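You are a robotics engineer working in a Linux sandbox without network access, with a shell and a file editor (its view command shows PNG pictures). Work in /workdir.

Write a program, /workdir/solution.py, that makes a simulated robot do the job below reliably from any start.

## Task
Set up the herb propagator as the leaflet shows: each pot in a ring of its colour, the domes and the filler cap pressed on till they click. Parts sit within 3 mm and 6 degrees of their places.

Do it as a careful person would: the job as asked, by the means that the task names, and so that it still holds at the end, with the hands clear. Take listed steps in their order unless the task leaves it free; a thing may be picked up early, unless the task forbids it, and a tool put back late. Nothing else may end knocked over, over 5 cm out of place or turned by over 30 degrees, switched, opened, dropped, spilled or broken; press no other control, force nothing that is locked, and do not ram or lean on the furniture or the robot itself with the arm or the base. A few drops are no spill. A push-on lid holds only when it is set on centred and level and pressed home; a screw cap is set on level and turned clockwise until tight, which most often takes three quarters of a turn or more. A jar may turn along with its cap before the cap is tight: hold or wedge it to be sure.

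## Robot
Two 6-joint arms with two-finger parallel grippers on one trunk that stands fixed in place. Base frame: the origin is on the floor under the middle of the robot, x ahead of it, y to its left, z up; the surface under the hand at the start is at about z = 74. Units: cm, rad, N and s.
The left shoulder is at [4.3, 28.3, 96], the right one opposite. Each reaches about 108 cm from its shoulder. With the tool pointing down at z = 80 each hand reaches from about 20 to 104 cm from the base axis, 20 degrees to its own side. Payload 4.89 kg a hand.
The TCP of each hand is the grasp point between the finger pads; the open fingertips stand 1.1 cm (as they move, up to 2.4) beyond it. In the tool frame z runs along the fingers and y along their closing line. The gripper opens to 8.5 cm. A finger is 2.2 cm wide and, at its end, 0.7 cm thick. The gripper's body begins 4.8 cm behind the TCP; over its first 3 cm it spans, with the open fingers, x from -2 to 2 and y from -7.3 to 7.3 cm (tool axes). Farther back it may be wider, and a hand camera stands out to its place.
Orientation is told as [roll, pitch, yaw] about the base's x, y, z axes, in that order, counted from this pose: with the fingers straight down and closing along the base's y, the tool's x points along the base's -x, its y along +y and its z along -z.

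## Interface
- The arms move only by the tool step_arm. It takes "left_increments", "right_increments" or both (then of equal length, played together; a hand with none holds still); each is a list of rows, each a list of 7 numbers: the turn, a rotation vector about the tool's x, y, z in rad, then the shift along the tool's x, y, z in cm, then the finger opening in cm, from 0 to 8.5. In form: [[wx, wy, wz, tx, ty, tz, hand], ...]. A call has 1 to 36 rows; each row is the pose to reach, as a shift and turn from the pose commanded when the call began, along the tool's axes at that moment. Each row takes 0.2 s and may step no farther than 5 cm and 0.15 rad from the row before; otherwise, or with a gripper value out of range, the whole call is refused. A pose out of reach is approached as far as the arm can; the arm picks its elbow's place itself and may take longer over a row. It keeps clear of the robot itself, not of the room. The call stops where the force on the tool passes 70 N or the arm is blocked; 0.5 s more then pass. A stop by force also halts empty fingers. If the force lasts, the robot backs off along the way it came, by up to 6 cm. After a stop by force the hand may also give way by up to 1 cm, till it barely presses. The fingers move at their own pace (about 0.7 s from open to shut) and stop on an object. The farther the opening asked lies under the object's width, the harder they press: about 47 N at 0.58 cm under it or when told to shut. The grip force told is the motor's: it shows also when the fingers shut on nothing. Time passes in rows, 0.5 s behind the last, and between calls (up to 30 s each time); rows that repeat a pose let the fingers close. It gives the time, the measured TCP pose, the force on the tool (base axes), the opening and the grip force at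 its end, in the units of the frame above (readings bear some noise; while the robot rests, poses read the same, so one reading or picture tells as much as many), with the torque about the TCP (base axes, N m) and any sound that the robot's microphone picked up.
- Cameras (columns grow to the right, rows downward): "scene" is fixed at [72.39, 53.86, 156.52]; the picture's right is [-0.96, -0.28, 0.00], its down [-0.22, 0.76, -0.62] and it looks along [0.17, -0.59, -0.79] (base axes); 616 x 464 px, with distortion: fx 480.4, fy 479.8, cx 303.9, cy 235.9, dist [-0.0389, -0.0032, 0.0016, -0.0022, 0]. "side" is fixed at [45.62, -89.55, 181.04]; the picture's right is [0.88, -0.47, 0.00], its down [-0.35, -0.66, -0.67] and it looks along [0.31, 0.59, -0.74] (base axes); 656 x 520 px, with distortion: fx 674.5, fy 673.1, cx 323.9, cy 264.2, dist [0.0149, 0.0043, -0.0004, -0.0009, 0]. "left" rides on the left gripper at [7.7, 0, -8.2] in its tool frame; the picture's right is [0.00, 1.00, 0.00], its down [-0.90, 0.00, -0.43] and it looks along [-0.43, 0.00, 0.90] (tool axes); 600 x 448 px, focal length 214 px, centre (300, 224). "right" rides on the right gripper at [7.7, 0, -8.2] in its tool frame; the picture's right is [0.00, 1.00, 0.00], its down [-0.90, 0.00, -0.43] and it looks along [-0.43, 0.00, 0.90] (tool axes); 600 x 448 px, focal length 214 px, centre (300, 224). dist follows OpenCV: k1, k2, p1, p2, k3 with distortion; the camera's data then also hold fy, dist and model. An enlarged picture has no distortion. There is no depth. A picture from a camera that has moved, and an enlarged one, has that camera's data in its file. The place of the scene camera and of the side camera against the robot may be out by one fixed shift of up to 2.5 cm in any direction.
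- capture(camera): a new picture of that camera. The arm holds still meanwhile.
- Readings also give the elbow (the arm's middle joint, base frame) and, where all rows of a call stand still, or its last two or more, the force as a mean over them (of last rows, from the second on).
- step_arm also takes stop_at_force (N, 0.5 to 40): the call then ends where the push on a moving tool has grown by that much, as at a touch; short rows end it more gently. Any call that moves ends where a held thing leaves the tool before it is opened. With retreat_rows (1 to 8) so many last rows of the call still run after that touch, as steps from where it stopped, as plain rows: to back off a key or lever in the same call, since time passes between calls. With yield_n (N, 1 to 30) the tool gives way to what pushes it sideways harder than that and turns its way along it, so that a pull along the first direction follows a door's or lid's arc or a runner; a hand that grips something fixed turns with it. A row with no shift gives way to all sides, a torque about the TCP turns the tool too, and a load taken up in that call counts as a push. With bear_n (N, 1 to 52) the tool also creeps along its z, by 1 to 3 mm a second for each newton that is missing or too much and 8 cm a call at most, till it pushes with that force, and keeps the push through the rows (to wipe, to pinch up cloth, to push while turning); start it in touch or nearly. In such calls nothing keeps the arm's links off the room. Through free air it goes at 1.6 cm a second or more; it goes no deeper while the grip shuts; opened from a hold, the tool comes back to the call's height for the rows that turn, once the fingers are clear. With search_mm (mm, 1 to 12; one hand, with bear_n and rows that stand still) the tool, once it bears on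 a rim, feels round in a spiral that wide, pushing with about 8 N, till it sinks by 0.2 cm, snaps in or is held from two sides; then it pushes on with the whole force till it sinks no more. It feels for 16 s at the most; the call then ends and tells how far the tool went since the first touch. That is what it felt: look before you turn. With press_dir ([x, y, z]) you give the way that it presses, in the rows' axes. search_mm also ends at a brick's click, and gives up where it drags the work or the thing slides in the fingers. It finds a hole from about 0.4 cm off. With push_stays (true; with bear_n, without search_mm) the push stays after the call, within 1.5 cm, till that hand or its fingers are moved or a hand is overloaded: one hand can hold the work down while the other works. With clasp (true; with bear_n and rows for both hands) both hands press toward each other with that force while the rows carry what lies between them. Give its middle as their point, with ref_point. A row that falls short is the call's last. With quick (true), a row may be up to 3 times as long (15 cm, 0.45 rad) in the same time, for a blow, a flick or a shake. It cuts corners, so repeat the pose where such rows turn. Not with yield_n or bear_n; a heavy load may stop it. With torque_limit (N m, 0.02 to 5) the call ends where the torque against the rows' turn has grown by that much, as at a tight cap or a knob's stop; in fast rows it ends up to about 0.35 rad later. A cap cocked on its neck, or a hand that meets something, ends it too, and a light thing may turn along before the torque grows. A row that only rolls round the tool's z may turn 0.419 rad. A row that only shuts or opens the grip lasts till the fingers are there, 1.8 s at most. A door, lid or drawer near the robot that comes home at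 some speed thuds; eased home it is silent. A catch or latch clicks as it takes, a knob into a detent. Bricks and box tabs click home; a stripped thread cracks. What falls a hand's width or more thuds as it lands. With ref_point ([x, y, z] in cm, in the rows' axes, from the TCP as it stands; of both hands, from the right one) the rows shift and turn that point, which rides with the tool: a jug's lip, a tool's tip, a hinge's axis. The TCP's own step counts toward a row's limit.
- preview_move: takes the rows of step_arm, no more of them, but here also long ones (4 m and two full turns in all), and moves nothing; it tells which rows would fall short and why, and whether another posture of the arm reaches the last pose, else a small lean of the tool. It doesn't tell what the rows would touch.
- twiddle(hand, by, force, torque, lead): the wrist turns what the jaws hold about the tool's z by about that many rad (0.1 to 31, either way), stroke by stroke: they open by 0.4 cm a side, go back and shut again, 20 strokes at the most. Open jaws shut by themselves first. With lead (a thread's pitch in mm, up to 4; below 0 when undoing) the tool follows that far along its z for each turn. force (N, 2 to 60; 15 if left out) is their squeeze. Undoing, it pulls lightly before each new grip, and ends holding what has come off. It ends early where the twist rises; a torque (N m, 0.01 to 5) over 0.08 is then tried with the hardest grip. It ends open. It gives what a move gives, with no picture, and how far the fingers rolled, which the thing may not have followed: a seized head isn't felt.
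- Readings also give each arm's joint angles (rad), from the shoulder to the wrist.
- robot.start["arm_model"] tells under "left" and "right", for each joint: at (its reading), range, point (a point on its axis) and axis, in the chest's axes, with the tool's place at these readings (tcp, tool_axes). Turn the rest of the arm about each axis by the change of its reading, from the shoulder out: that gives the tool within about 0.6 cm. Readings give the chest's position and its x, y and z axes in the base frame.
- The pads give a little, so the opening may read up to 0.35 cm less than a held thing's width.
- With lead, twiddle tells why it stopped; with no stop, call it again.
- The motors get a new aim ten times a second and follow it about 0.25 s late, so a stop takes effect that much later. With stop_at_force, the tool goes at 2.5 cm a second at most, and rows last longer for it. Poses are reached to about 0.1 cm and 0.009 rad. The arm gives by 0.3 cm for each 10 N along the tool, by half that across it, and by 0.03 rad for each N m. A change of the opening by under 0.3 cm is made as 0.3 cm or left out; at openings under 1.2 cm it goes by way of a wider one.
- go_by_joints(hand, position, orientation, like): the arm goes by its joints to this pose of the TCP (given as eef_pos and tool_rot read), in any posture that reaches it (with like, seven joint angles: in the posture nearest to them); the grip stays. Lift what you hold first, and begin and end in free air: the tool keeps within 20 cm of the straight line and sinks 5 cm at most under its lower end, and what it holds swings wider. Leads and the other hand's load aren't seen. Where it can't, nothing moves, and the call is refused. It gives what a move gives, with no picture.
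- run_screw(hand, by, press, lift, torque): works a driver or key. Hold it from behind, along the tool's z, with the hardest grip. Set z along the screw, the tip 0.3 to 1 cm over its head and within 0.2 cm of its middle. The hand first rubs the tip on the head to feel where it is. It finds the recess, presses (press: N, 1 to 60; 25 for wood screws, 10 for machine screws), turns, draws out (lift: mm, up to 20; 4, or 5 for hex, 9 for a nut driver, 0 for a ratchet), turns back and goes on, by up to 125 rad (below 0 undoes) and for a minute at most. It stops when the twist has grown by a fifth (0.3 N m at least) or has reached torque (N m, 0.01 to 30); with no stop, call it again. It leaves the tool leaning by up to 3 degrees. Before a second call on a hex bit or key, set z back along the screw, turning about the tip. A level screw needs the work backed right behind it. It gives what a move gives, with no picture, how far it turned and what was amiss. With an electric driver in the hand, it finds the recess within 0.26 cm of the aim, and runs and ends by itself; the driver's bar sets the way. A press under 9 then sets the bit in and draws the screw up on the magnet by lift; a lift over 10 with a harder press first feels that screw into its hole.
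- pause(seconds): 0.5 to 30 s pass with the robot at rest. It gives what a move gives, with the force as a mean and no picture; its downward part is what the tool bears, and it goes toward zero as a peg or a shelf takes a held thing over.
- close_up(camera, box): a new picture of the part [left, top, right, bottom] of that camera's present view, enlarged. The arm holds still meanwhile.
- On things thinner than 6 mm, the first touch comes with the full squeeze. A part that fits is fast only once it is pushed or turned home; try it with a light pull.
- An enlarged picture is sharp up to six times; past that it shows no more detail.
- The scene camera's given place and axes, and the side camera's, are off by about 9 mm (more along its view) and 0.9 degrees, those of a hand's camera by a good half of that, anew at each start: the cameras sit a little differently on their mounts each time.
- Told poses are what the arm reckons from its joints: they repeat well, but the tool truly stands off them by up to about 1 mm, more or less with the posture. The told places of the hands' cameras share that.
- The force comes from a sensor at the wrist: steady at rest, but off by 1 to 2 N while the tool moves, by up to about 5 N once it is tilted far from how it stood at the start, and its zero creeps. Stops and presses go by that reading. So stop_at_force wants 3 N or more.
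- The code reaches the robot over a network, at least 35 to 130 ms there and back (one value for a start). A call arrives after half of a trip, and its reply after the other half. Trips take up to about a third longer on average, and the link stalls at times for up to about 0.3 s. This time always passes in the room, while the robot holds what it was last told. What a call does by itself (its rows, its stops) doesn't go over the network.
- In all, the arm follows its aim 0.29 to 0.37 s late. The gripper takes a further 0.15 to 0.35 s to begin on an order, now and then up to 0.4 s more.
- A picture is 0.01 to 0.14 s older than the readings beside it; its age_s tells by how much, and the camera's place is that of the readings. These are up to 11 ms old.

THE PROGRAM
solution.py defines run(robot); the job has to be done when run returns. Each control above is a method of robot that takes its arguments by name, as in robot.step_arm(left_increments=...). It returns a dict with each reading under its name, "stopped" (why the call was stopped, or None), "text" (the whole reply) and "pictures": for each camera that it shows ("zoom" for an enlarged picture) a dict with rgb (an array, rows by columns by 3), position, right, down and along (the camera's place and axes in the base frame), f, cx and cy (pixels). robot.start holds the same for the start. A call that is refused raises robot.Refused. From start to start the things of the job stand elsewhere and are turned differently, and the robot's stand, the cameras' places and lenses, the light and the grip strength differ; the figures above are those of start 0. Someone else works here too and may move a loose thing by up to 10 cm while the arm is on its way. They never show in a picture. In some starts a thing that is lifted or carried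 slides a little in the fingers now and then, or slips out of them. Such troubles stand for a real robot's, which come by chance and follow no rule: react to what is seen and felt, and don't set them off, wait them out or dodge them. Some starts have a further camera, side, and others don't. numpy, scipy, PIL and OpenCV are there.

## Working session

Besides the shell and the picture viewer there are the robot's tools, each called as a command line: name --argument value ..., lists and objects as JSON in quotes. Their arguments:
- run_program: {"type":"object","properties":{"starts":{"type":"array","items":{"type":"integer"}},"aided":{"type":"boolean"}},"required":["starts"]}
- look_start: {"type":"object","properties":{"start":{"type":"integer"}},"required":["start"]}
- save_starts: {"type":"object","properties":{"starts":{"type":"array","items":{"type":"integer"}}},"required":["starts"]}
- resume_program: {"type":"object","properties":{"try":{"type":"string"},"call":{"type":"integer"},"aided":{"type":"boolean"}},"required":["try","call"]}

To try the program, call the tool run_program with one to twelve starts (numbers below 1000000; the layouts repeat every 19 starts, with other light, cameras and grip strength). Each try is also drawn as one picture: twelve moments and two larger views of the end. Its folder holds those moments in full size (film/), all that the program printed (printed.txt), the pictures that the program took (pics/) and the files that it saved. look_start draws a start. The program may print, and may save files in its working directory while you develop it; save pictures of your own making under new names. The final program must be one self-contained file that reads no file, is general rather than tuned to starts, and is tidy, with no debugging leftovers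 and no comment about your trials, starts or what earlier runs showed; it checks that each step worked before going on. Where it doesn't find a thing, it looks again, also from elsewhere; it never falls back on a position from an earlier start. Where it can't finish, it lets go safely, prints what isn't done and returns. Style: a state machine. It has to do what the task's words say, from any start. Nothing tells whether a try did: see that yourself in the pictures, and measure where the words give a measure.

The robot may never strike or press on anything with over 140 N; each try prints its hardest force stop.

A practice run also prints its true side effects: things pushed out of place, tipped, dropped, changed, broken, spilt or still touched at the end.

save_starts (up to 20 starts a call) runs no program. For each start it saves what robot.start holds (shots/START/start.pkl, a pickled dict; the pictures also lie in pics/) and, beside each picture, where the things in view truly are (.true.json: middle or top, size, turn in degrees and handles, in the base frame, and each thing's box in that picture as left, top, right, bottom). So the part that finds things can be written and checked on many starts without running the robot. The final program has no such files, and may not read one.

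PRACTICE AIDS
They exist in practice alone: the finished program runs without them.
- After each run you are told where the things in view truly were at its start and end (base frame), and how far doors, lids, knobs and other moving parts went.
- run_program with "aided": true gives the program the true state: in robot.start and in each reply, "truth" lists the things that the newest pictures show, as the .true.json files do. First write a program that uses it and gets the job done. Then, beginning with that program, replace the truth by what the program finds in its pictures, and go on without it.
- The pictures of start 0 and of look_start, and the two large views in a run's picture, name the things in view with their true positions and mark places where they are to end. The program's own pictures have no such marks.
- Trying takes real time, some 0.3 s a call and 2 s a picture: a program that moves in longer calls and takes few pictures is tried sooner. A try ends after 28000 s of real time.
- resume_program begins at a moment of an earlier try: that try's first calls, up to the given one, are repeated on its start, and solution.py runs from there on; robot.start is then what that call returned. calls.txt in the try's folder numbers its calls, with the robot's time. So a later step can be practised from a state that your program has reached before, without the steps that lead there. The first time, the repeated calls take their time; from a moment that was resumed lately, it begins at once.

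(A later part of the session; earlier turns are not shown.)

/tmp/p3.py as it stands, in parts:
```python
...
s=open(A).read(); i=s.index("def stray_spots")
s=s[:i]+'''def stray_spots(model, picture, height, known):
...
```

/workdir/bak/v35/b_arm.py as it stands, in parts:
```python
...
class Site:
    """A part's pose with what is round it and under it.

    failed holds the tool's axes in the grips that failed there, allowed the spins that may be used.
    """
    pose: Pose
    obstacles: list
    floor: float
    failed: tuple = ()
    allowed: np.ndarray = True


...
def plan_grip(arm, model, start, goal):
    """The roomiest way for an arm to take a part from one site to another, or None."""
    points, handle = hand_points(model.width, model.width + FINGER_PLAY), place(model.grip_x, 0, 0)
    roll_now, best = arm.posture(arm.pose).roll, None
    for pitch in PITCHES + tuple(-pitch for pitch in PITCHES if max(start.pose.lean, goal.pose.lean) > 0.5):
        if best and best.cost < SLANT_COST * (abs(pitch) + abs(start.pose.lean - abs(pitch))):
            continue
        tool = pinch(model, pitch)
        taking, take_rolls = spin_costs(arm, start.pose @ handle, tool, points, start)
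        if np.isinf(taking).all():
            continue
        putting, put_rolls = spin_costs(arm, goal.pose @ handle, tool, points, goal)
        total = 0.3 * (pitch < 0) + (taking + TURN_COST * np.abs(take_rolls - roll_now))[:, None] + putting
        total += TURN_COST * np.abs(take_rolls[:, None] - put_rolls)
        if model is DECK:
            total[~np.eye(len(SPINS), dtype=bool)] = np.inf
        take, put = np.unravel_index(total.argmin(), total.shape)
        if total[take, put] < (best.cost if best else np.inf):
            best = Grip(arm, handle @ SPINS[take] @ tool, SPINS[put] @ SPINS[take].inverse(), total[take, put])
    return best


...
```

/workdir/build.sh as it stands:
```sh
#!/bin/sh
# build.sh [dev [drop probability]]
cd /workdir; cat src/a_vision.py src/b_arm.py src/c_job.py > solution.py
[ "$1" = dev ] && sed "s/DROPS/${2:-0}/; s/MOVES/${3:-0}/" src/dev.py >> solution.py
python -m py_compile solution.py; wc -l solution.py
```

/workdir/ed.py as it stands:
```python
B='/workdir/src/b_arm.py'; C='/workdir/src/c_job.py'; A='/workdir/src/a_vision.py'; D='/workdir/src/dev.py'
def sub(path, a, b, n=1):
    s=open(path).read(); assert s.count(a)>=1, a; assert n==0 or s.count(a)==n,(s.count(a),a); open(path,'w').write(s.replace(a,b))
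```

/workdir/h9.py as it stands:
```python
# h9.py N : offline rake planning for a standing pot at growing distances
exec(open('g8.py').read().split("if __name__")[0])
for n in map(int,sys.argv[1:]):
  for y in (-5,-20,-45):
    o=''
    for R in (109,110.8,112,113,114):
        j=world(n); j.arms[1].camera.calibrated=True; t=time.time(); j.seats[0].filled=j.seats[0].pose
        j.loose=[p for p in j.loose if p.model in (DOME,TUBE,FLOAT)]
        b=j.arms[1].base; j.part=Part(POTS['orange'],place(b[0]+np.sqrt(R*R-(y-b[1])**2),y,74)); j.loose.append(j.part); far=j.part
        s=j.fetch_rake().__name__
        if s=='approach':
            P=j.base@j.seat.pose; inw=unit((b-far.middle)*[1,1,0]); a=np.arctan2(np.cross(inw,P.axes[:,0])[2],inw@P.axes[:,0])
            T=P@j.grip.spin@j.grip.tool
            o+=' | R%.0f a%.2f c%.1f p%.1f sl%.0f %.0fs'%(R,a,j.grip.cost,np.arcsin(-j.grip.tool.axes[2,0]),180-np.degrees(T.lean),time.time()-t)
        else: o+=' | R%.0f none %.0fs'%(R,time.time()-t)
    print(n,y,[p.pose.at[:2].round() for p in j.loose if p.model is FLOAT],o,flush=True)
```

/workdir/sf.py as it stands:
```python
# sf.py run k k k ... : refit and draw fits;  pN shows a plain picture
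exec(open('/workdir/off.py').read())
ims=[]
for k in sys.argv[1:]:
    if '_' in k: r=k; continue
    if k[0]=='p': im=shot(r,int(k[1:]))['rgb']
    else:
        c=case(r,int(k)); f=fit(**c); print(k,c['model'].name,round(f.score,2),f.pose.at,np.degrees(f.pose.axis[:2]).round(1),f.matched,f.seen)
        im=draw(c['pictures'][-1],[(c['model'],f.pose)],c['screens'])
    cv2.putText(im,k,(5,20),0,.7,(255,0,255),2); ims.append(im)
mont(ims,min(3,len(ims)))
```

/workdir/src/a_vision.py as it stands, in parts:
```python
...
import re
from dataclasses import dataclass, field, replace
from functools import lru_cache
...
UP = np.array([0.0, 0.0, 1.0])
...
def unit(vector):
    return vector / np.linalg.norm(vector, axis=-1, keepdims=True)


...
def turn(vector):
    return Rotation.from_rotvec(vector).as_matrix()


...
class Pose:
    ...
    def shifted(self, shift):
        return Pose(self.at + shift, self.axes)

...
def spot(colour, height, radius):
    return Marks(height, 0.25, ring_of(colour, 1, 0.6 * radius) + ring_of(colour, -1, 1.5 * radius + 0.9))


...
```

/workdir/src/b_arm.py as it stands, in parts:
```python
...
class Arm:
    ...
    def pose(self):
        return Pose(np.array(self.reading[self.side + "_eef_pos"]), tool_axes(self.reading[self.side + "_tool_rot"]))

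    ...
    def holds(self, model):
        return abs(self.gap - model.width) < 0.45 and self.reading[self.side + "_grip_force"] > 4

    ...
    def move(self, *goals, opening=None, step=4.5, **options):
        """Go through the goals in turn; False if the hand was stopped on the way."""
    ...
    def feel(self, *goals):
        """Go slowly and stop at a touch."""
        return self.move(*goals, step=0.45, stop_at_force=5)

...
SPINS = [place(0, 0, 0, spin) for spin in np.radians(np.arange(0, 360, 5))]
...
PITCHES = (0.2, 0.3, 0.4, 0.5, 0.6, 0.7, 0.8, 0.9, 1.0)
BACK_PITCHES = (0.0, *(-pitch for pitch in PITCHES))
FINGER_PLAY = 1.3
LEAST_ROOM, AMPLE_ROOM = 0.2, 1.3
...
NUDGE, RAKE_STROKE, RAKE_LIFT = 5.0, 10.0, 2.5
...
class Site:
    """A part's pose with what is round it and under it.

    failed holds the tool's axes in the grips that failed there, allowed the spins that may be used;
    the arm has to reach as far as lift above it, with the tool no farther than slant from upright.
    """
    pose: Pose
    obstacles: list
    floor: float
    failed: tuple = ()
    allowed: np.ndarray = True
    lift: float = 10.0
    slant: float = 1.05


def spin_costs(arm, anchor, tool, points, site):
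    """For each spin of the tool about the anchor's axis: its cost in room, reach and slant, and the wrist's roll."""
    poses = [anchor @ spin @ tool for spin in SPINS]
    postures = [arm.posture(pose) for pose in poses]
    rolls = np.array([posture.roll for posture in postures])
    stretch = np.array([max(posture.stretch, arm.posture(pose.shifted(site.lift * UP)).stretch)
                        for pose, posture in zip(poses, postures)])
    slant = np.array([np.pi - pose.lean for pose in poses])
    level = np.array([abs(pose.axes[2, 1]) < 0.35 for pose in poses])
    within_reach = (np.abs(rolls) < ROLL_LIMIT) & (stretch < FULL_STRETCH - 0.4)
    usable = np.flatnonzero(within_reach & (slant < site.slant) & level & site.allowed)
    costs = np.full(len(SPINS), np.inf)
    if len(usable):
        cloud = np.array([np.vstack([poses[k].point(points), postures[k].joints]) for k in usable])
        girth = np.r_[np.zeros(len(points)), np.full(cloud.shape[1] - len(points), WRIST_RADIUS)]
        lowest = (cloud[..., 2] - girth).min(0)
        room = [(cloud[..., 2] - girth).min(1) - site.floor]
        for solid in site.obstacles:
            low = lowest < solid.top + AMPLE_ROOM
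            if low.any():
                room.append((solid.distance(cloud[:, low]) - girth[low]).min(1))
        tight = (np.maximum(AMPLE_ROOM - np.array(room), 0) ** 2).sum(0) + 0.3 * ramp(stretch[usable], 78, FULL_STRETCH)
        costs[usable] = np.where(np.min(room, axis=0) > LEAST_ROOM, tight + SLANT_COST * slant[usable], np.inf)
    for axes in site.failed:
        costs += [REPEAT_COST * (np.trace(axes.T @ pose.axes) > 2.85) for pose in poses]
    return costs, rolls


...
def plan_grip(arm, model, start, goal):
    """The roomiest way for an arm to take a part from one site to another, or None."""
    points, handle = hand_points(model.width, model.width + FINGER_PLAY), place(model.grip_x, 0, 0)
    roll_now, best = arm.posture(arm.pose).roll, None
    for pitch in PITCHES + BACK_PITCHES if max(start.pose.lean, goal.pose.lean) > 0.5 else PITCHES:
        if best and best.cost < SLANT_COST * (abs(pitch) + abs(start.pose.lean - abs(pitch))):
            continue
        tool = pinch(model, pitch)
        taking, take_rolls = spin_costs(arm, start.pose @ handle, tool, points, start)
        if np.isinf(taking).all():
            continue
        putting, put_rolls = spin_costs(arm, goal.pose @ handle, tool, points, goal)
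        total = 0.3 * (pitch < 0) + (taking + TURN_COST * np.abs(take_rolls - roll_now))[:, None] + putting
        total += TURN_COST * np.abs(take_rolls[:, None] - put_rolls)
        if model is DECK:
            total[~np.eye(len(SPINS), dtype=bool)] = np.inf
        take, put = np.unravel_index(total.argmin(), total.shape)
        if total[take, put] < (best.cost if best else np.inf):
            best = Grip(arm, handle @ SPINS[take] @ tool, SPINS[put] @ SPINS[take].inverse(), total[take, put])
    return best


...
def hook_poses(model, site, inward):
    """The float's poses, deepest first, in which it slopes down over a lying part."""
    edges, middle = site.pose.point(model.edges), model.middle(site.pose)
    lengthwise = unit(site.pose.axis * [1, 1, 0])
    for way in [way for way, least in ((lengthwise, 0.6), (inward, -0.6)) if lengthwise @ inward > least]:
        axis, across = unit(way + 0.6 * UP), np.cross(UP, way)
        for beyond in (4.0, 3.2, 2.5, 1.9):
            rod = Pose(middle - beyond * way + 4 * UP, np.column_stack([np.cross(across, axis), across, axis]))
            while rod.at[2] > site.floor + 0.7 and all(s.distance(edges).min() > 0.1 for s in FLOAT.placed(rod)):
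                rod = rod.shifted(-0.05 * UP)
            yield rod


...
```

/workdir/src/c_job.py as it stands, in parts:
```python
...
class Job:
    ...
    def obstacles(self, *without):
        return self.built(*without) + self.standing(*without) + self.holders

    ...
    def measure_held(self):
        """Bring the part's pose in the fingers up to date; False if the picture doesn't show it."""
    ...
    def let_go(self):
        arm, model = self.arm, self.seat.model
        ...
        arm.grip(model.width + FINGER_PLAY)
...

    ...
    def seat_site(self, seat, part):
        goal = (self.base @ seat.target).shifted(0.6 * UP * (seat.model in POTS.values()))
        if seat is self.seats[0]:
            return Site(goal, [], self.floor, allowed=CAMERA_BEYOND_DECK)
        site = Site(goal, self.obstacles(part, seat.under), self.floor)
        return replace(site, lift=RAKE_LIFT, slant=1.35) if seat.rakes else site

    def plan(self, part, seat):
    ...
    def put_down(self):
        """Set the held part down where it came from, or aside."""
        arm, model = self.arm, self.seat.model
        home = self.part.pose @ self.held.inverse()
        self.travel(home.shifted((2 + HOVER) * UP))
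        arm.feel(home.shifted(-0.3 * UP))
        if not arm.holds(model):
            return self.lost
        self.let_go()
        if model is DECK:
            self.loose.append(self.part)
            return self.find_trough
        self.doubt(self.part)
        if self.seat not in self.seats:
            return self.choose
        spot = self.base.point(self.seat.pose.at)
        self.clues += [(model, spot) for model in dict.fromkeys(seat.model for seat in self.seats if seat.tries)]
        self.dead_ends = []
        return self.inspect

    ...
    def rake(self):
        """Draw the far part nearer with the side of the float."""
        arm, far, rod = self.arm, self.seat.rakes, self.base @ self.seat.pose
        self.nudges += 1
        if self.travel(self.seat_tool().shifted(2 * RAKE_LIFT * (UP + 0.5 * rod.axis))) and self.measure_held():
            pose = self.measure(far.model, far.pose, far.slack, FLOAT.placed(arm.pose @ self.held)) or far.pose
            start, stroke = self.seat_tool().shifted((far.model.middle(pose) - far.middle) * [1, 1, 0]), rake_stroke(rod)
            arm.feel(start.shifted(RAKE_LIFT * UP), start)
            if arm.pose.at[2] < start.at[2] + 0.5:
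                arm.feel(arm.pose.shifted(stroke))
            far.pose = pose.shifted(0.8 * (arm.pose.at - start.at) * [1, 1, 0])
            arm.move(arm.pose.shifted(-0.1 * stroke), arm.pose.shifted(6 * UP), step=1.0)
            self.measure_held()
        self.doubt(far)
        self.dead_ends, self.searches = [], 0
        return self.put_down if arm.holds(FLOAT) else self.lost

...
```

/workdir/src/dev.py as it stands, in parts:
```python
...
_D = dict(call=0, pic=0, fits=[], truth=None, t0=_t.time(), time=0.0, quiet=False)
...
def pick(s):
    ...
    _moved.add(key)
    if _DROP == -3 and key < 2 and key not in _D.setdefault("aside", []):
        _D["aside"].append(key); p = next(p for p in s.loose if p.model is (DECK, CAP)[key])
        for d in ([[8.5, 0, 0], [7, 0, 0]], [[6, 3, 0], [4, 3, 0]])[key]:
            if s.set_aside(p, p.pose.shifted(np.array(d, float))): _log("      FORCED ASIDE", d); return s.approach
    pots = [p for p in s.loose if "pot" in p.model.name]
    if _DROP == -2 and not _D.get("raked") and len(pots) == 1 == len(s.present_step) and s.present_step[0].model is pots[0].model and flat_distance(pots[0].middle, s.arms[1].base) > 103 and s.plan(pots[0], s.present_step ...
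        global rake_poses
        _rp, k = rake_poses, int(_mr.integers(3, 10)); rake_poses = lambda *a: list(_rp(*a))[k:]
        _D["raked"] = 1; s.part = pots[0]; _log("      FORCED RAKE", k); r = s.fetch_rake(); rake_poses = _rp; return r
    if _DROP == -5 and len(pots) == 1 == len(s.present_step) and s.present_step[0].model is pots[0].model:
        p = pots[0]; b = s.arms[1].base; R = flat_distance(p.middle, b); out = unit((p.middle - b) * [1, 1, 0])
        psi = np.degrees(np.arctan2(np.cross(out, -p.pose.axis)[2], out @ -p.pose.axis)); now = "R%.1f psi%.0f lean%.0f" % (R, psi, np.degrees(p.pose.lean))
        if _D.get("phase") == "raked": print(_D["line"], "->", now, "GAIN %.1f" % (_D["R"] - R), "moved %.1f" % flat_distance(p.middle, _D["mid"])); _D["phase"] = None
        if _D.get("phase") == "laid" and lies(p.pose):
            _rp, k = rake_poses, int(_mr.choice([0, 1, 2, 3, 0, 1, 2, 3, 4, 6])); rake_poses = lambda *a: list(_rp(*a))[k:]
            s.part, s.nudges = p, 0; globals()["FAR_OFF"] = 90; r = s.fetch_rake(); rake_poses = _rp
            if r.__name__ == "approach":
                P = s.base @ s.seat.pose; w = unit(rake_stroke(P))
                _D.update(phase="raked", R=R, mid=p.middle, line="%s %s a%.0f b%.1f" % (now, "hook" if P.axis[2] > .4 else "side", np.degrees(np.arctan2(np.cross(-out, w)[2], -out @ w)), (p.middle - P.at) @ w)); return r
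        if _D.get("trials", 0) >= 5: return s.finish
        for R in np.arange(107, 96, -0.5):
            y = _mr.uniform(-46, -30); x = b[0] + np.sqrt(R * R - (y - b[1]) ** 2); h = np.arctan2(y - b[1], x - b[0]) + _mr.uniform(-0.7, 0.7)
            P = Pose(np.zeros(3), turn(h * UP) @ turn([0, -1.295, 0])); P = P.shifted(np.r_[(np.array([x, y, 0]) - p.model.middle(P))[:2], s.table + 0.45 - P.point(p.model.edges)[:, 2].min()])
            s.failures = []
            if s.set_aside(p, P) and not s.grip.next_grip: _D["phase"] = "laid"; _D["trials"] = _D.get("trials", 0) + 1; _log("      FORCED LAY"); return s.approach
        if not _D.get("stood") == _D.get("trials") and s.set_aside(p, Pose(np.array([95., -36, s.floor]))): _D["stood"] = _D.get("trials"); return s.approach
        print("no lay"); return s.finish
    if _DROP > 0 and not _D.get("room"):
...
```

```bash
cd /workdir
for s in 13 8; do echo "#### $s"; awk '/^== rake/{n++} {a[NR]=$0; if(/^== rake/) last=NR} END{for(i=last;i<last+34;i++) print a[i]}' runs/036_start$s/log.txt | cut -c1-210; done
```

```text
#### 13
== rake call 218 t 384 real 425 ('float', 'as a rake', 1)
   #219 386s r 5rows [75.54 18.76 94.65] [-0.    0.29 -2.18] F [1.3, 1.1, -0.3] gap 0.96 40.6 
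   #220 392s r 26rows [106.02 -48.6   90.4 ] [-0.39 -0.67  1.06] F [2.4, 2.2, -0.2] gap 0.93 40.8 
      fit119 float p83 s0.80 [113.25 -43.47  84.36] d [-0.08  0.    0.04] ax(deg) [-39.5 -29.4] [23 28]/[23 35] ERR [-0.06 -0.02 -0.02] tilt 59 
      fit120 orange pot p84 s0.92 [115.27 -42.02  75.52] d [-0.08 -0.05  0.15] ax(deg) [-44.7 -32.4] [ 5 25  0 21 27]/[ 5 25  0 21 27] ERR [-0.13 -0.05  0.03] tilt 75 
   #223 397s r 18rows [107.43 -47.33  84.19] [-0.38 -0.67  1.05] F [1.4, 1.5, 0.0] gap 0.93 40.8 
   #224 402s r 24rows [ 99.35 -53.18  84.21] [-0.38 -0.67  1.05] F [2.7, 1.4, -0.7] gap 0.93 40.7 
   #225 405s r 10rows [ 99.33 -53.21  90.24] [-0.38 -0.67  1.05] F [1.9, 2.1, -0.7] gap 0.93 40.6 
      fit121 float p85 s0.62 [106.79 -47.77  84.51] d [0.23 0.41 0.34] ax(deg) [-40.1 -30.8] [17 20]/[25 29] ERR [ 0.02  0.07 -0.26] tilt 65 
== put_down call 226 t 405 real 449 ('float', 'as a rake', 1)
   #227 411s r 26rows [75.73 18.83 94.72] [-0.01  0.36 -2.19] F [0.8, 2.1, -0.1] gap 0.93 40.6 
   #228 414s r 7rows [75.63 18.62 89.21] [-0.01  0.35 -2.19] F [0.4, 2.5, 0.0] gap 0.93 40.7 
   #229 416s r 11rows [75.61 18.61 87.53] [-0.01  0.35 -2.19] F [1.4, 2.7, 0.9] gap 0.93 40.8 ['stopped in row 7 (right hand): touch; the commanded pose now lies on t']
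   #230 418s r 1rows [75.6  18.61 87.53] [-0.01  0.35 -2.19] F [0.9, 2.5, -0.2] gap 2.32 0.1 
   #231 419s r 3rows [75.58 18.62 91.28] [-0.01  0.35 -2.19] F [0.9, 1.8, -0.2] gap 2.32 0.0 
== choose call 231 t 419 real 464 ('float', 'as a rake', 1)
== examine call 231 t 419 real 464 ('float', 'as a rake', 1)
      clues [('orange pot', [106.2, -48.5, 76.4]), ('float', [76.0, 19.2, 81.6])]
   #232 423s r 18rows [100.53 -51.31  90.9 ] [ 0.4   0.2  -1.74] F [2.2, 1.5, -0.8] gap 8.47 0.1 
   #234 427s r 13rows [ 94.06 -48.01  91.01] [ 0.01  0.01 -2.93] F [0.1, 1.6, 0.1] gap 8.47 0.0 
   #236 429s r 7rows [ 96.67 -50.54  91.02] [ 0.    0.74 -2.94] F [2.4, 0.5, -1.1] gap 8.47 0.0 
      fit122 orange pot p88 s0.75 [111.58 -44.28  76.27] d [ 0.01  0.   -0.03] ax(deg) [-46.2 -33.9] [55 53 52 72 24]/[58 54 71 72 72] ERR [ 0.01  0.03 -0.12] tilt 90 
      fit123 orange pot p88 s0.74 [111.58 -44.27  76.27] d [-0.    0.    0.01] ax(deg) [-46.2 -33.9] [56 53 50 70 23]/[58 54 70 71 73] ERR [ 0.    0.03 -0.12] tilt 90 
      fit124 orange pot p88 s0.76 [111.58 -44.28  76.27] d [-0.    0.02 -0.04] ax(deg) [-46.2 -33.9] [56 53 52 71 26]/[58 54 71 71 73] ERR [ 0.    0.03 -0.12] tilt 90 
      fit125 orange pot p88 s0.75 [111.59 -44.27  76.26] d [-0.02  0.03 -0.02] ax(deg) [-46.2 -33.9] [56 53 51 72 23]/[58 54 71 72 72] ERR [ 0.01  0.03 -0.13] tilt 90 
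      fit126 orange pot p88 s0.76 [111.58 -44.28  76.27] d [ 0.02 -0.01 -0.02] ax(deg) [-46.2 -33.9] [56 53 52 72 25]/[58 54 71 72 72] ERR [ 0.    0.03 -0.12] tilt 90 
      fit127 orange pot p88 s0.75 [111.58 -44.28  76.27] d [ 0.04 -0.03 -0.06] ax(deg) [-46.2 -33.9] [56 53 52 71 24]/[58 54 71 72 72] ERR [ 0.    0.03 -0.12] tilt 90 
      fit128 orange pot p88 s0.75 [111.58 -44.28  76.28] d [ 0.02 -0.03 -0.02] ax(deg) [-46.2 -33.9] [56 53 51 72 24]/[57 54 71 72 72] ERR [-0.    0.03 -0.11] tilt 90 
      fit129 orange pot p88 s0.75 [111.59 -44.28  76.26] d [ 0.02 -0.03  0.01] ax(deg) [-46.2 -33.9] [55 52 52 72 25]/[58 54 71 72 72] ERR [ 0.01  0.03 -0.13] tilt 90 
== choose call 237 t 429 real 481 ('float', 'as a rake', 1)
== examine call 237 t 429 real 481 ('float', 'as a rake', 1)
      clues [('float', [76.0, 19.2, 81.6])]
   #238 441s r 11rows [ 53.97 -48.   104.77] [-0.    0.01 -3.  ] F [0.6, 0.5, -0.3] gap 8.47 0.0 
   #239 444s l 10rows [70.66 15.93 92.97] [ 0.4   0.2  -1.65] F [1.1, 2.9, 0.9] gap 8.53 0.0 
#### 8
== rake call 262 t 502 real 559 ('float', 'as a rake', 1)
   #263 504s r 5rows [75.61 18.45 94.65] [-0.    0.41 -2.19] F [1.1, 0.6, -0.4] gap 0.95 40.7 
   #264 508s r 18rows [105.04 -32.75  90.94] [ 0.35 -0.57 -0.33] F [-0.4, 1.3, -0.5] gap 0.95 40.5 
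      fit158 float p101 s0.60 [113.71 -32.16  84.6 ] d [-0.07 -0.12  0.06] ax(deg) [-49.1  -1.9] [17 21]/[27 30] ERR [-0.03 -0.02  0.06] tilt 59 
      fit159 yellow pot p102 s0.92 [115.78 -31.96  75.63] d [ 0.   -0.01 -0.06] ax(deg) [-55.3  -3. ] [10 24  0 22 26]/[10 24  0 22 26] ERR [-0.03 -0.1   0.13] tilt 75 
   #267 513s r 19rows [107.15 -32.75  84.32] [ 0.36 -0.57 -0.33] F [0.2, 0.9, 1.6] gap 0.95 40.8 
   #268 518s r 24rows [ 97.16 -33.35  84.36] [ 0.36 -0.56 -0.32] F [0.2, 1.1, 0.4] gap 0.95 40.6 
   #269 521s r 11rows [ 97.16 -33.35  90.36] [ 0.36 -0.56 -0.32] F [0.4, 0.7, -0.5] gap 0.95 40.7 
      fit160 float p103 s0.25 [106.07 -32.68  84.02] d [ 0.26 -0.1  -0.02] ax(deg) [-49.5  -1.9] [15  0]/[27 26] ERR [-0.11 -0.05 -0.5 ] tilt 67 
      fit161 float p103 s0.74 [107.27 -33.67  86.78] d [ 0.19  0.07 -0.43] ax(deg) [-55.9   4.2] [29 11]/[30 18] ERR [ 0.54 -0.51  0.79] tilt 67 
      fit162 float p103 s0.73 [107.6  -33.68  86.7 ] d [-0.07  0.03 -0.15] ax(deg) [-56.    4.2] [28 13]/[30 20] ERR [ 0.86 -0.51  0.69] tilt 67 
      fit163 float p103 s0.84 [106.32 -33.15  85.58] d [-0.29  0.02  0.03] ax(deg) [-53.6   1. ] [31  0]/[31  0] ERR [-0.21 -0.26  0.32] tilt 67 
      fit164 float p103 s0.65 [106.68 -33.08  85.27] d [-0.53  0.05  0.07] ax(deg) [-53.2   0.6] [30  3]/[30 15] ERR [ 0.18 -0.23  0.11] tilt 67 
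      fit165 float p103 s0.27 [106.06 -32.69  84.03] d [ 0.25 -0.1  -0.  ] ax(deg) [-49.6  -1.9] [16  0]/[28 26] ERR [-0.12 -0.05 -0.49] tilt 67 
      fit166 float p103 s0.40 [106.96 -32.77  84.01] d [ 0.55 -0.21  0.33] ax(deg) [-50.2  -1.5] [21  4]/[29 28] ERR [ 0.73 -0.1  -0.6 ] tilt 67 
      fit167 float p103 s0.18 [104.65 -31.96  82.53] d [-0.06  0.08 -0.18] ax(deg) [-42.4  -6.1] [11  0]/[22 34] ERR [-0.91  0.31 -1.18] tilt 67 
      fit168 float p103 s0.17 [105.28 -31.97  82.36] d [-0.03  0.03  0.  ] ax(deg) [-42.3  -6.2] [11  0]/[24 36] ERR [-0.28  0.29 -1.35] tilt 67 
      fit169 float p103 s0.20 [103.31 -31.44  81.35] d [-0.05  0.08 -0.29] ax(deg) [-34.1  -9.3] [10  0]/[21 23] ERR [-1.54  0.56 -1.75] tilt 67 
      fit170 float p103 s0.19 [103.93 -31.45  81.18] d [-0.02  0.04 -0.09] ax(deg) [-34.1  -9.3] [10  0]/[22 25] ERR [-0.91  0.54 -1.92] tilt 67 
== put_down call 270 t 521 real 584 ('float', 'as a rake', 1)
   #271 526s r 18rows [75.48 18.31 94.26] [ 0.01  0.61 -2.18] F [2.1, 1.0, 0.9] gap 0.95 41.0 
   #272 529s r 7rows [75.42 18.12 88.65] [ 0.02  0.6  -2.17] F [2.1, 1.1, 1.0] gap 0.95 40.6 
   #273 531s r 11rows [75.42 18.19 87.43] [ 0.02  0.6  -2.17] F [2.0, 0.3, 2.0] gap 0.95 40.8 ['stopped in row 6 (right hand): touch; the commanded pose now lies on t']
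   #274 532s r 1rows [75.42 18.19 87.43] [ 0.01  0.6  -2.18] F [0.8, 1.0, 0.5] gap 2.32 0.0 
   #275 533s r 3rows [75.42 18.19 91.71] [ 0.01  0.6  -2.18] F [1.6, 1.4, 0.0] gap 2.32 0.0 
== choose call 275 t 533 real 597 ('float', 'as a rake', 1)
== examine call 275 t 533 real 597 ('float', 'as a rake', 1)
      clues [('yellow pot', [104.6, -32.6, 76.5]), ('float', [76.2, 19.3, 82.2])]
   #276 537s r 15rows [ 99.48 -36.33  90.83] [ 0.4   0.21 -1.57] F [0.4, 0.5, 0.8] gap 8.48 0.0 
   #278 540s r 13rows [ 93.41 -33.91  91.  ] [ 0.01  0.   -2.78] F [1.0, 0.7, 0.8] gap 8.48 0.0 
   #280 542s r 7rows [ 95.51 -36.12  91.02] [ 0.    0.75 -2.78] F [-0.9, 1.2, 0.1] gap 8.48 0.0 
      fit171 yellow pot p106 s0.89 [111.86 -32.6   75.53] d [ 0.01  0.   -0.04] ax(deg) [-55.3   1.9] [40 57 44 72 57]/[40 58 52 72 72] ERR [ 0.06 -0.11  0.03] tilt 75 
      fit172 yellow pot p106 s0.89 [111.86 -32.6   75.53] d [ 0.02 -0.   -0.01] ax(deg) [-55.3   1.9] [39 54 44 71 58]/[39 57 51 71 73] ERR [ 0.06 -0.11  0.03] tilt 75 
      fit173 yellow pot p106 s0.88 [111.85 -32.6   75.54] d [-0.02 -0.03  0.01] ax(deg) [-55.2   1.9] [40 56 39 73 57]/[40 57 50 73 71] ERR [ 0.04 -0.11  0.05] tilt 75 
```

```bash
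cd /workdir && grep -n "^def fit" -B22 -A62 src/a_vision.py; python sf.py 36_8 160 p101 p102 2>&1 | tail -3; P=runs/036_start8/pics; ls $P | grep png | awk 'NR>=108 && NR<=112'
```

```text
519-
520-
521-def misfit(edges, pose):
522-    """Edge errors in pixels, their gradients by the points' places, and the points."""
523-    picture, world = edges.picture, pose.point(edges.points)
524-    uv, depth = picture.project(world)
525-    gradient = np.column_stack([picture.focal * edges.normals, -(edges.normals * (uv - picture.centre)).sum(1)])
526-    return ((uv - edges.found) * edges.normals).sum(1), gradient / depth[:, None] @ picture.eye.axes.T, world
527-
528-
529-@dataclass
530-class Fit:
531-    pose: Pose
532-    matched: np.ndarray
533-    seen: np.ndarray
534-    score: float
535-
536-
537-def best_first(fits):
538-    return sorted(fits, key=lambda found: -found.score)
539-
540-
541:def fit(model, guess, pictures, slack, reach=0.6, screens=(), frame=None, camera=None):
542-    """Move a part from its guessed pose till its outlines lie on the pictures' edges.
543-
544-    slack is the guess's uncertainty along and about the axes of frame. With a camera given,
545-    its place on the hand is fitted too.
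546-    """
547-    frame = np.eye(3) if frame is None else frame
548-    pivot = np.array([0, 0, sum(model.band) / 2])
549-    sigma = np.r_[slack, [1.0, 1.0, 1.0, 0.02, 0.02, 0.02] if camera else []]
550-    change, pose, mount = np.zeros(len(sigma)), guess, camera.mount if camera else None
551-    reaches = [reach] + [r for r in (1.0, 0.6, 0.35, 0.2, 0.12) if r < reach]
552-    for reach in reaches:
553-        views = [observe(picture, model, pose, reach, screens) for picture in pictures]
554-        for _ in range(4):
555-            normal, pull = np.diag(sigma ** -2.0), change / sigma ** 2
556-            for edges in views:
557-                error, gradient, world = misfit(edges, pose)
558-                columns = [gradient @ frame, np.cross(world - pose.point(pivot), gradient) @ frame]
559-                if camera:
560-                    tool, eye = edges.picture.tool, edges.picture.eye
561-                    columns += [-gradient @ tool.axes, -np.cross(world - eye.at, gradient) @ tool.axes]
562-                jacobian = np.hstack(columns)
563-                scale = np.maximum(0.6, 0.25 * reach * np.linalg.norm(gradient, axis=1))
564-                weight = edges.weights / (1 + (error / scale) ** 2) / (3 * scale ** 2)
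565-                normal += jacobian.T @ (jacobian * weight[:, None])
566-                pull += jacobian.T @ (error * weight)
567-            change -= np.linalg.solve(normal, pull)
568-            axes = turn(frame @ change[3:6]) @ guess.axes
569-            pose = Pose(guess.point(pivot) + frame @ change[:3] - axes @ pivot, axes)
570-            if camera:
571-                camera.mount = Pose(mount.at + change[6:9], turn(change[9:]) @ mount.axes)
572-    matched, seen = np.zeros((2, len(model.outlines)))
573-    for picture in pictures:
574-        edges = observe(picture, model, pose, 0.15, screens)
575-        error, gradient, _ = misfit(edges, pose)
576-        close = np.abs(error) < np.maximum(1.2, 0.07 * np.linalg.norm(gradient, axis=1))
577-        np.add.at(matched, edges.outline, close & (edges.weights > 0.3))
578-        np.add.at(seen, edges.outline, 1)
579-    worth = np.array([outline.worth for outline in model.outlines])
580-    return Fit(pose, matched, seen, matched @ worth / (seen @ worth + 6))
581-
582-
583-# ---------------------------------------------------------------- finding parts
584-
585-CELL = 0.25
586-WORK_AREA = np.stack(np.meshgrid(np.arange(56, 118, CELL), np.arange(-72, 72, CELL), indexing="ij"), -1)
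587-
588-
589-def top_view(picture, height):
590-    """The work area's colours, were everything at the given height."""
591-    points = np.dstack([WORK_AREA, np.full(WORK_AREA.shape[:2], height)])
592-    uv, depth = picture.project(points.reshape(-1, 3))
593-    inside = (depth > 1) & (uv > 0).all(1) & (uv < picture.size).all(1)
594-    view = picture.sample(np.clip(uv, 0, 2000).reshape(WORK_AREA.shape))
595-    return to_hsv(view), inside.reshape(view.shape[:2])
596-
597-
598-def sightings(model, picture, height, count):
599-    """The poses, likeliest first, at which an upright part with its origin at that height may be."""
600-    marks = model.marks
601-    hsv, inside = top_view(picture, height + marks.height)
602-    maps = {colour: cv2.GaussianBlur(likeness(hsv, colour) * inside, (0, 0), marks.blur / CELL)
603-            for colour in {point[0] for point in marks.points}}
160 float 0.25 [106.073 -32.682  84.016] [-49.5  -1.9] [15.  0.] [27. 26.]
310_zoom.png
318_zoom.png
320_zoom.png
322_zoom.png
326_zoom.png
```

View /workdir/v/a.png

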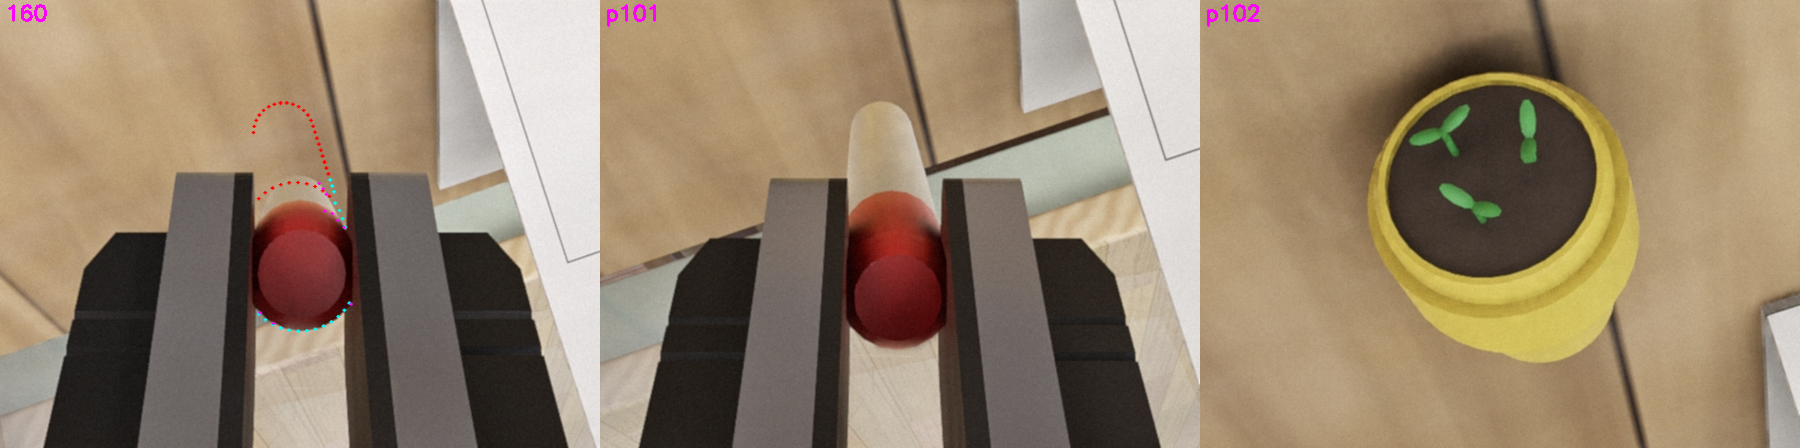

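```bash
cd /workdir && cat > /tmp/p.py <<'E'
from ed import *
sub(B,'''    failed holds the tool's axes in the grips that failed there, allowed the spins that may be used;
    the arm has to reach as far as lift above it, with the tool no farther than slant from upright.
''','''    failed holds the tool's axes in the grips that failed there, allowed the spins that may be used.
    A rake is reached for farther and flatter, and is held so that its load can't swing it in the pads.
''')
sub(B,'''    lift: float = 10.0
    slant: float = 1.05
''','''    raking: bool = False
''')
sub(B,'''    poses = [anchor @ spin @ tool for spin in SPINS]
''','''    lift, most_slant = (RAKE_LIFT, 1.35) if site.raking else (10.0, 1.05)
    poses = [anchor @ spin @ tool for spin in SPINS]
''')
sub(B,"site.lift * UP","lift * UP")
sub(B,'''    level = np.array([abs(pose.axes[2, 1]) < 0.35 for pose in poses])
''','''    closing = np.array([pose.axes[:, 1] for pose in poses])
    square = np.abs(closing @ anchor.axes[:, 0]) > 0.9 if site.raking else np.abs(closing @ UP) < 0.35
''')
sub(B,"(slant < site.slant) & level &","(slant < most_slant) & square &")
sub(C,'''        site = Site(goal, self.obstacles(part, seat.under), self.floor)
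        return replace(site, lift=RAKE_LIFT, slant=1.35) if seat.rakes else site
''','''        return Site(goal, self.obstacles(part, seat.under), self.floor, raking=bool(seat.rakes))
''')
sub(A,"dataclass, field, replace","dataclass, field")
sub(B,'''        axis, across = unit(way + 0.6 * UP), np.cross(UP, way)
        for beyond in (4.0, 3.2, 2.5, 1.9):
''','''        for slope, beyond in ((0.9, 4.0), (0.9, 3.0), (0.7, 3.0), (0.7, 2.3), (0.55, 1.9)):
            axis, across = unit(way + slope * UP), np.cross(UP, way)
''')
sub(C,'''            arm.move(arm.pose.shifted(-0.1 * stroke), arm.pose.shifted(6 * UP), step=1.0)
            self.measure_held()
''','''            arm.move(arm.pose.shifted(-0.1 * stroke), step=1.0)
''')
sub(C,'''        """Set the held part down where it came from, or aside."""
''','''        """Set the held part down where it came from, or aside; if it stops short, try a little off that spot."""
''')
sub(C,'''        arm.feel(home.shifted(-0.3 * UP))
        if not arm.holds(model):
            return self.lost
        self.let_go()
''','''        for off in np.outer((0, 0.3, -0.3, 0.6, -0.6, 0.9, -0.9), np.cross(home.axes[:, 1], UP)):
            if off.any():
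                arm.move(arm.pose.shifted(0.8 * UP), step=1.0)
            arm.feel(home.shifted(off + (arm.pose.at[2] - home.at[2]) * UP), home.shifted(off - 0.3 * UP))
            if not arm.holds(model):
                return self.lost
            if arm.pose.at[2] < home.at[2] + 1.2:
                break
        self.let_go()
''')
sub(D,"[0, 1, 2, 3, 0, 1, 2, 3, 4, 6]","[0, 1, 2, 3, 4, 0, 1, 2, 3, 4, 5, 6, 8]")
E
PYTHONPATH=. python /tmp/p.py; for p in 0 30 -70 150; do python h12.py 6 -37 $p & done; wait;  python h12.py 6 -15 0; python h9.py 6; ./build.sh dev -5 0
```

```text
0.0  | 107 grip | 109 hook a0.00 b4.0 z3.4 p-0.3 sl57 3s | 111 hook a-0.00 b4.0 z3.4 p-0.3 sl57 1s | 113 hook a0.00 b3.0 z3.9 p-0.2 sl60 4s | 115 none 12s | 117 none 13s
30.0  | 107 grip | 109 hook a0.52 b4.0 z3.4 p-0.4 sl59 3s | 111 hook a0.52 b4.0 z3.4 p-0.4 sl59 1s | 113 hook a0.52 b3.0 z3.9 p-0.4 sl58 4s | 115 none 13s | 117 none 13s
150.0  | 107 side a0.80 b3.6 z0.6 p-0.6 sl43 4s | 109 side a0.95 b3.4 z0.6 p-0.5 sl48 5s | 111 side a1.10 b3.3 z0.6 p-0.5 sl48 5s | 113 side a1.20 b3.3 z0.6 p-0.5 sl48 6s | 115 none 8s | 117 none 6s
-70.0  | 107 hook a0.00 b4.0 z2.8 p-0.4 sl57 3s | 109 hook a0.00 b4.0 z2.8 p-0.3 sl57 3s | 111 hook a-0.00 b4.0 z2.8 p-0.3 sl57 1s | 113 hook a0.00 b3.0 z3.8 p-0.2 sl60 4s | 115 none 21s | 117 none 11s
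0.0  | 107 grip | 109 hook a0.00 b4.0 z3.4 p-0.3 sl57 1s | 111 hook a0.00 b4.0 z3.4 p-0.3 sl57 1s | 113 hook a-0.00 b3.0 z3.9 p-0.3 sl64 2s | 115 none 6s | 117 none 6s
6 -5 [array([76., 19.])]  | R109 a0.60 c1.5 p-0.6 sl42 1s | R111 a0.60 c3.0 p0.4 sl51 1s | R112 a1.10 c1.9 p0.5 sl48 4s | R113 a1.20 c1.9 p0.5 sl48 5s | R114 a1.30 c1.9 p0.4 sl53 6s
6 -20 [array([76., 19.])]  | R109 a0.95 c1.6 p-0.6 sl43 3s | R111 a1.10 c1.6 p-0.6 sl43 4s | R112 a1.10 c1.6 p-0.5 sl48 4s | R113 a1.20 c1.6 p-0.5 sl48 5s | R114 a1.30 c1.6 p-0.4 sl53 6s
6 -45 [array([76., 19.])]  | R109 a0.95 c1.5 p-0.5 sl48 3s | R111 a1.10 c1.5 p-0.5 sl48 4s | R112 a1.10 c1.6 p-0.5 sl48 4s | R113 a1.20 c1.6 p-0.5 sl48 5s | R114 a1.30 c1.6 p-0.5 sl48 6s
2100 solution.py
```

```bash
cd /workdir && cat > /tmp/p.py <<'E'
from ed import *
sub(B,'''    for pitch in PITCHES + BACK_PITCHES if max(start.pose.lean, goal.pose.lean) > 0.5 else PITCHES:
''','''    for pitch in PITCHES + tuple(-pitch for pitch in PITCHES if max(start.pose.lean, goal.pose.lean) > 0.5):
''')
sub(B,'''BACK_PITCHES = (0.0, *(-pitch for pitch in PITCHES))
''','')
sub(D,'''rake_poses = lambda *a: list(_rp(*a))[k:]
            s.part, s.nudges''','''rake_poses = lambda *a: list(_rp(*a))[k:]
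            fake = _mr.choice([0, 0, 0, 0.5, 0.8]) * -np.sign(psi); out = turn(fake * UP) @ out
            if fake: k %= 4; rake_poses = lambda a, *r: list(_rp(type("A", (), dict(base=p.middle - 100 * out)), *r))[k:]; now += " FAKE psi%.0f" % (psi - np.degrees(fake))
            _D["out"] = out
            s.part, s.nudges''')
sub(D,'''"GAIN %.1f" % (_D["R"] - R)''','''"GAIN %.1f" % ((_D["mid"] - p.middle) @ _D["out"])''')
sub(D,'''"%s %s a%.0f b%.1f" % (now,''','''"%s %s a%.0f b%.1f s%.2f" % (now,''')
sub(D,'''(p.middle - P.at) @ w)); return r''','''(p.middle - P.at) @ w, np.tan(np.pi / 2 - P.lean))); return r''')
sub(D,'''>= 5: return s.finish''','''>= 6: return s.finish''')
E
PYTHONPATH=. python /tmp/p.py; ./build.sh dev -5 0
```

```text
2102 solution.py
```

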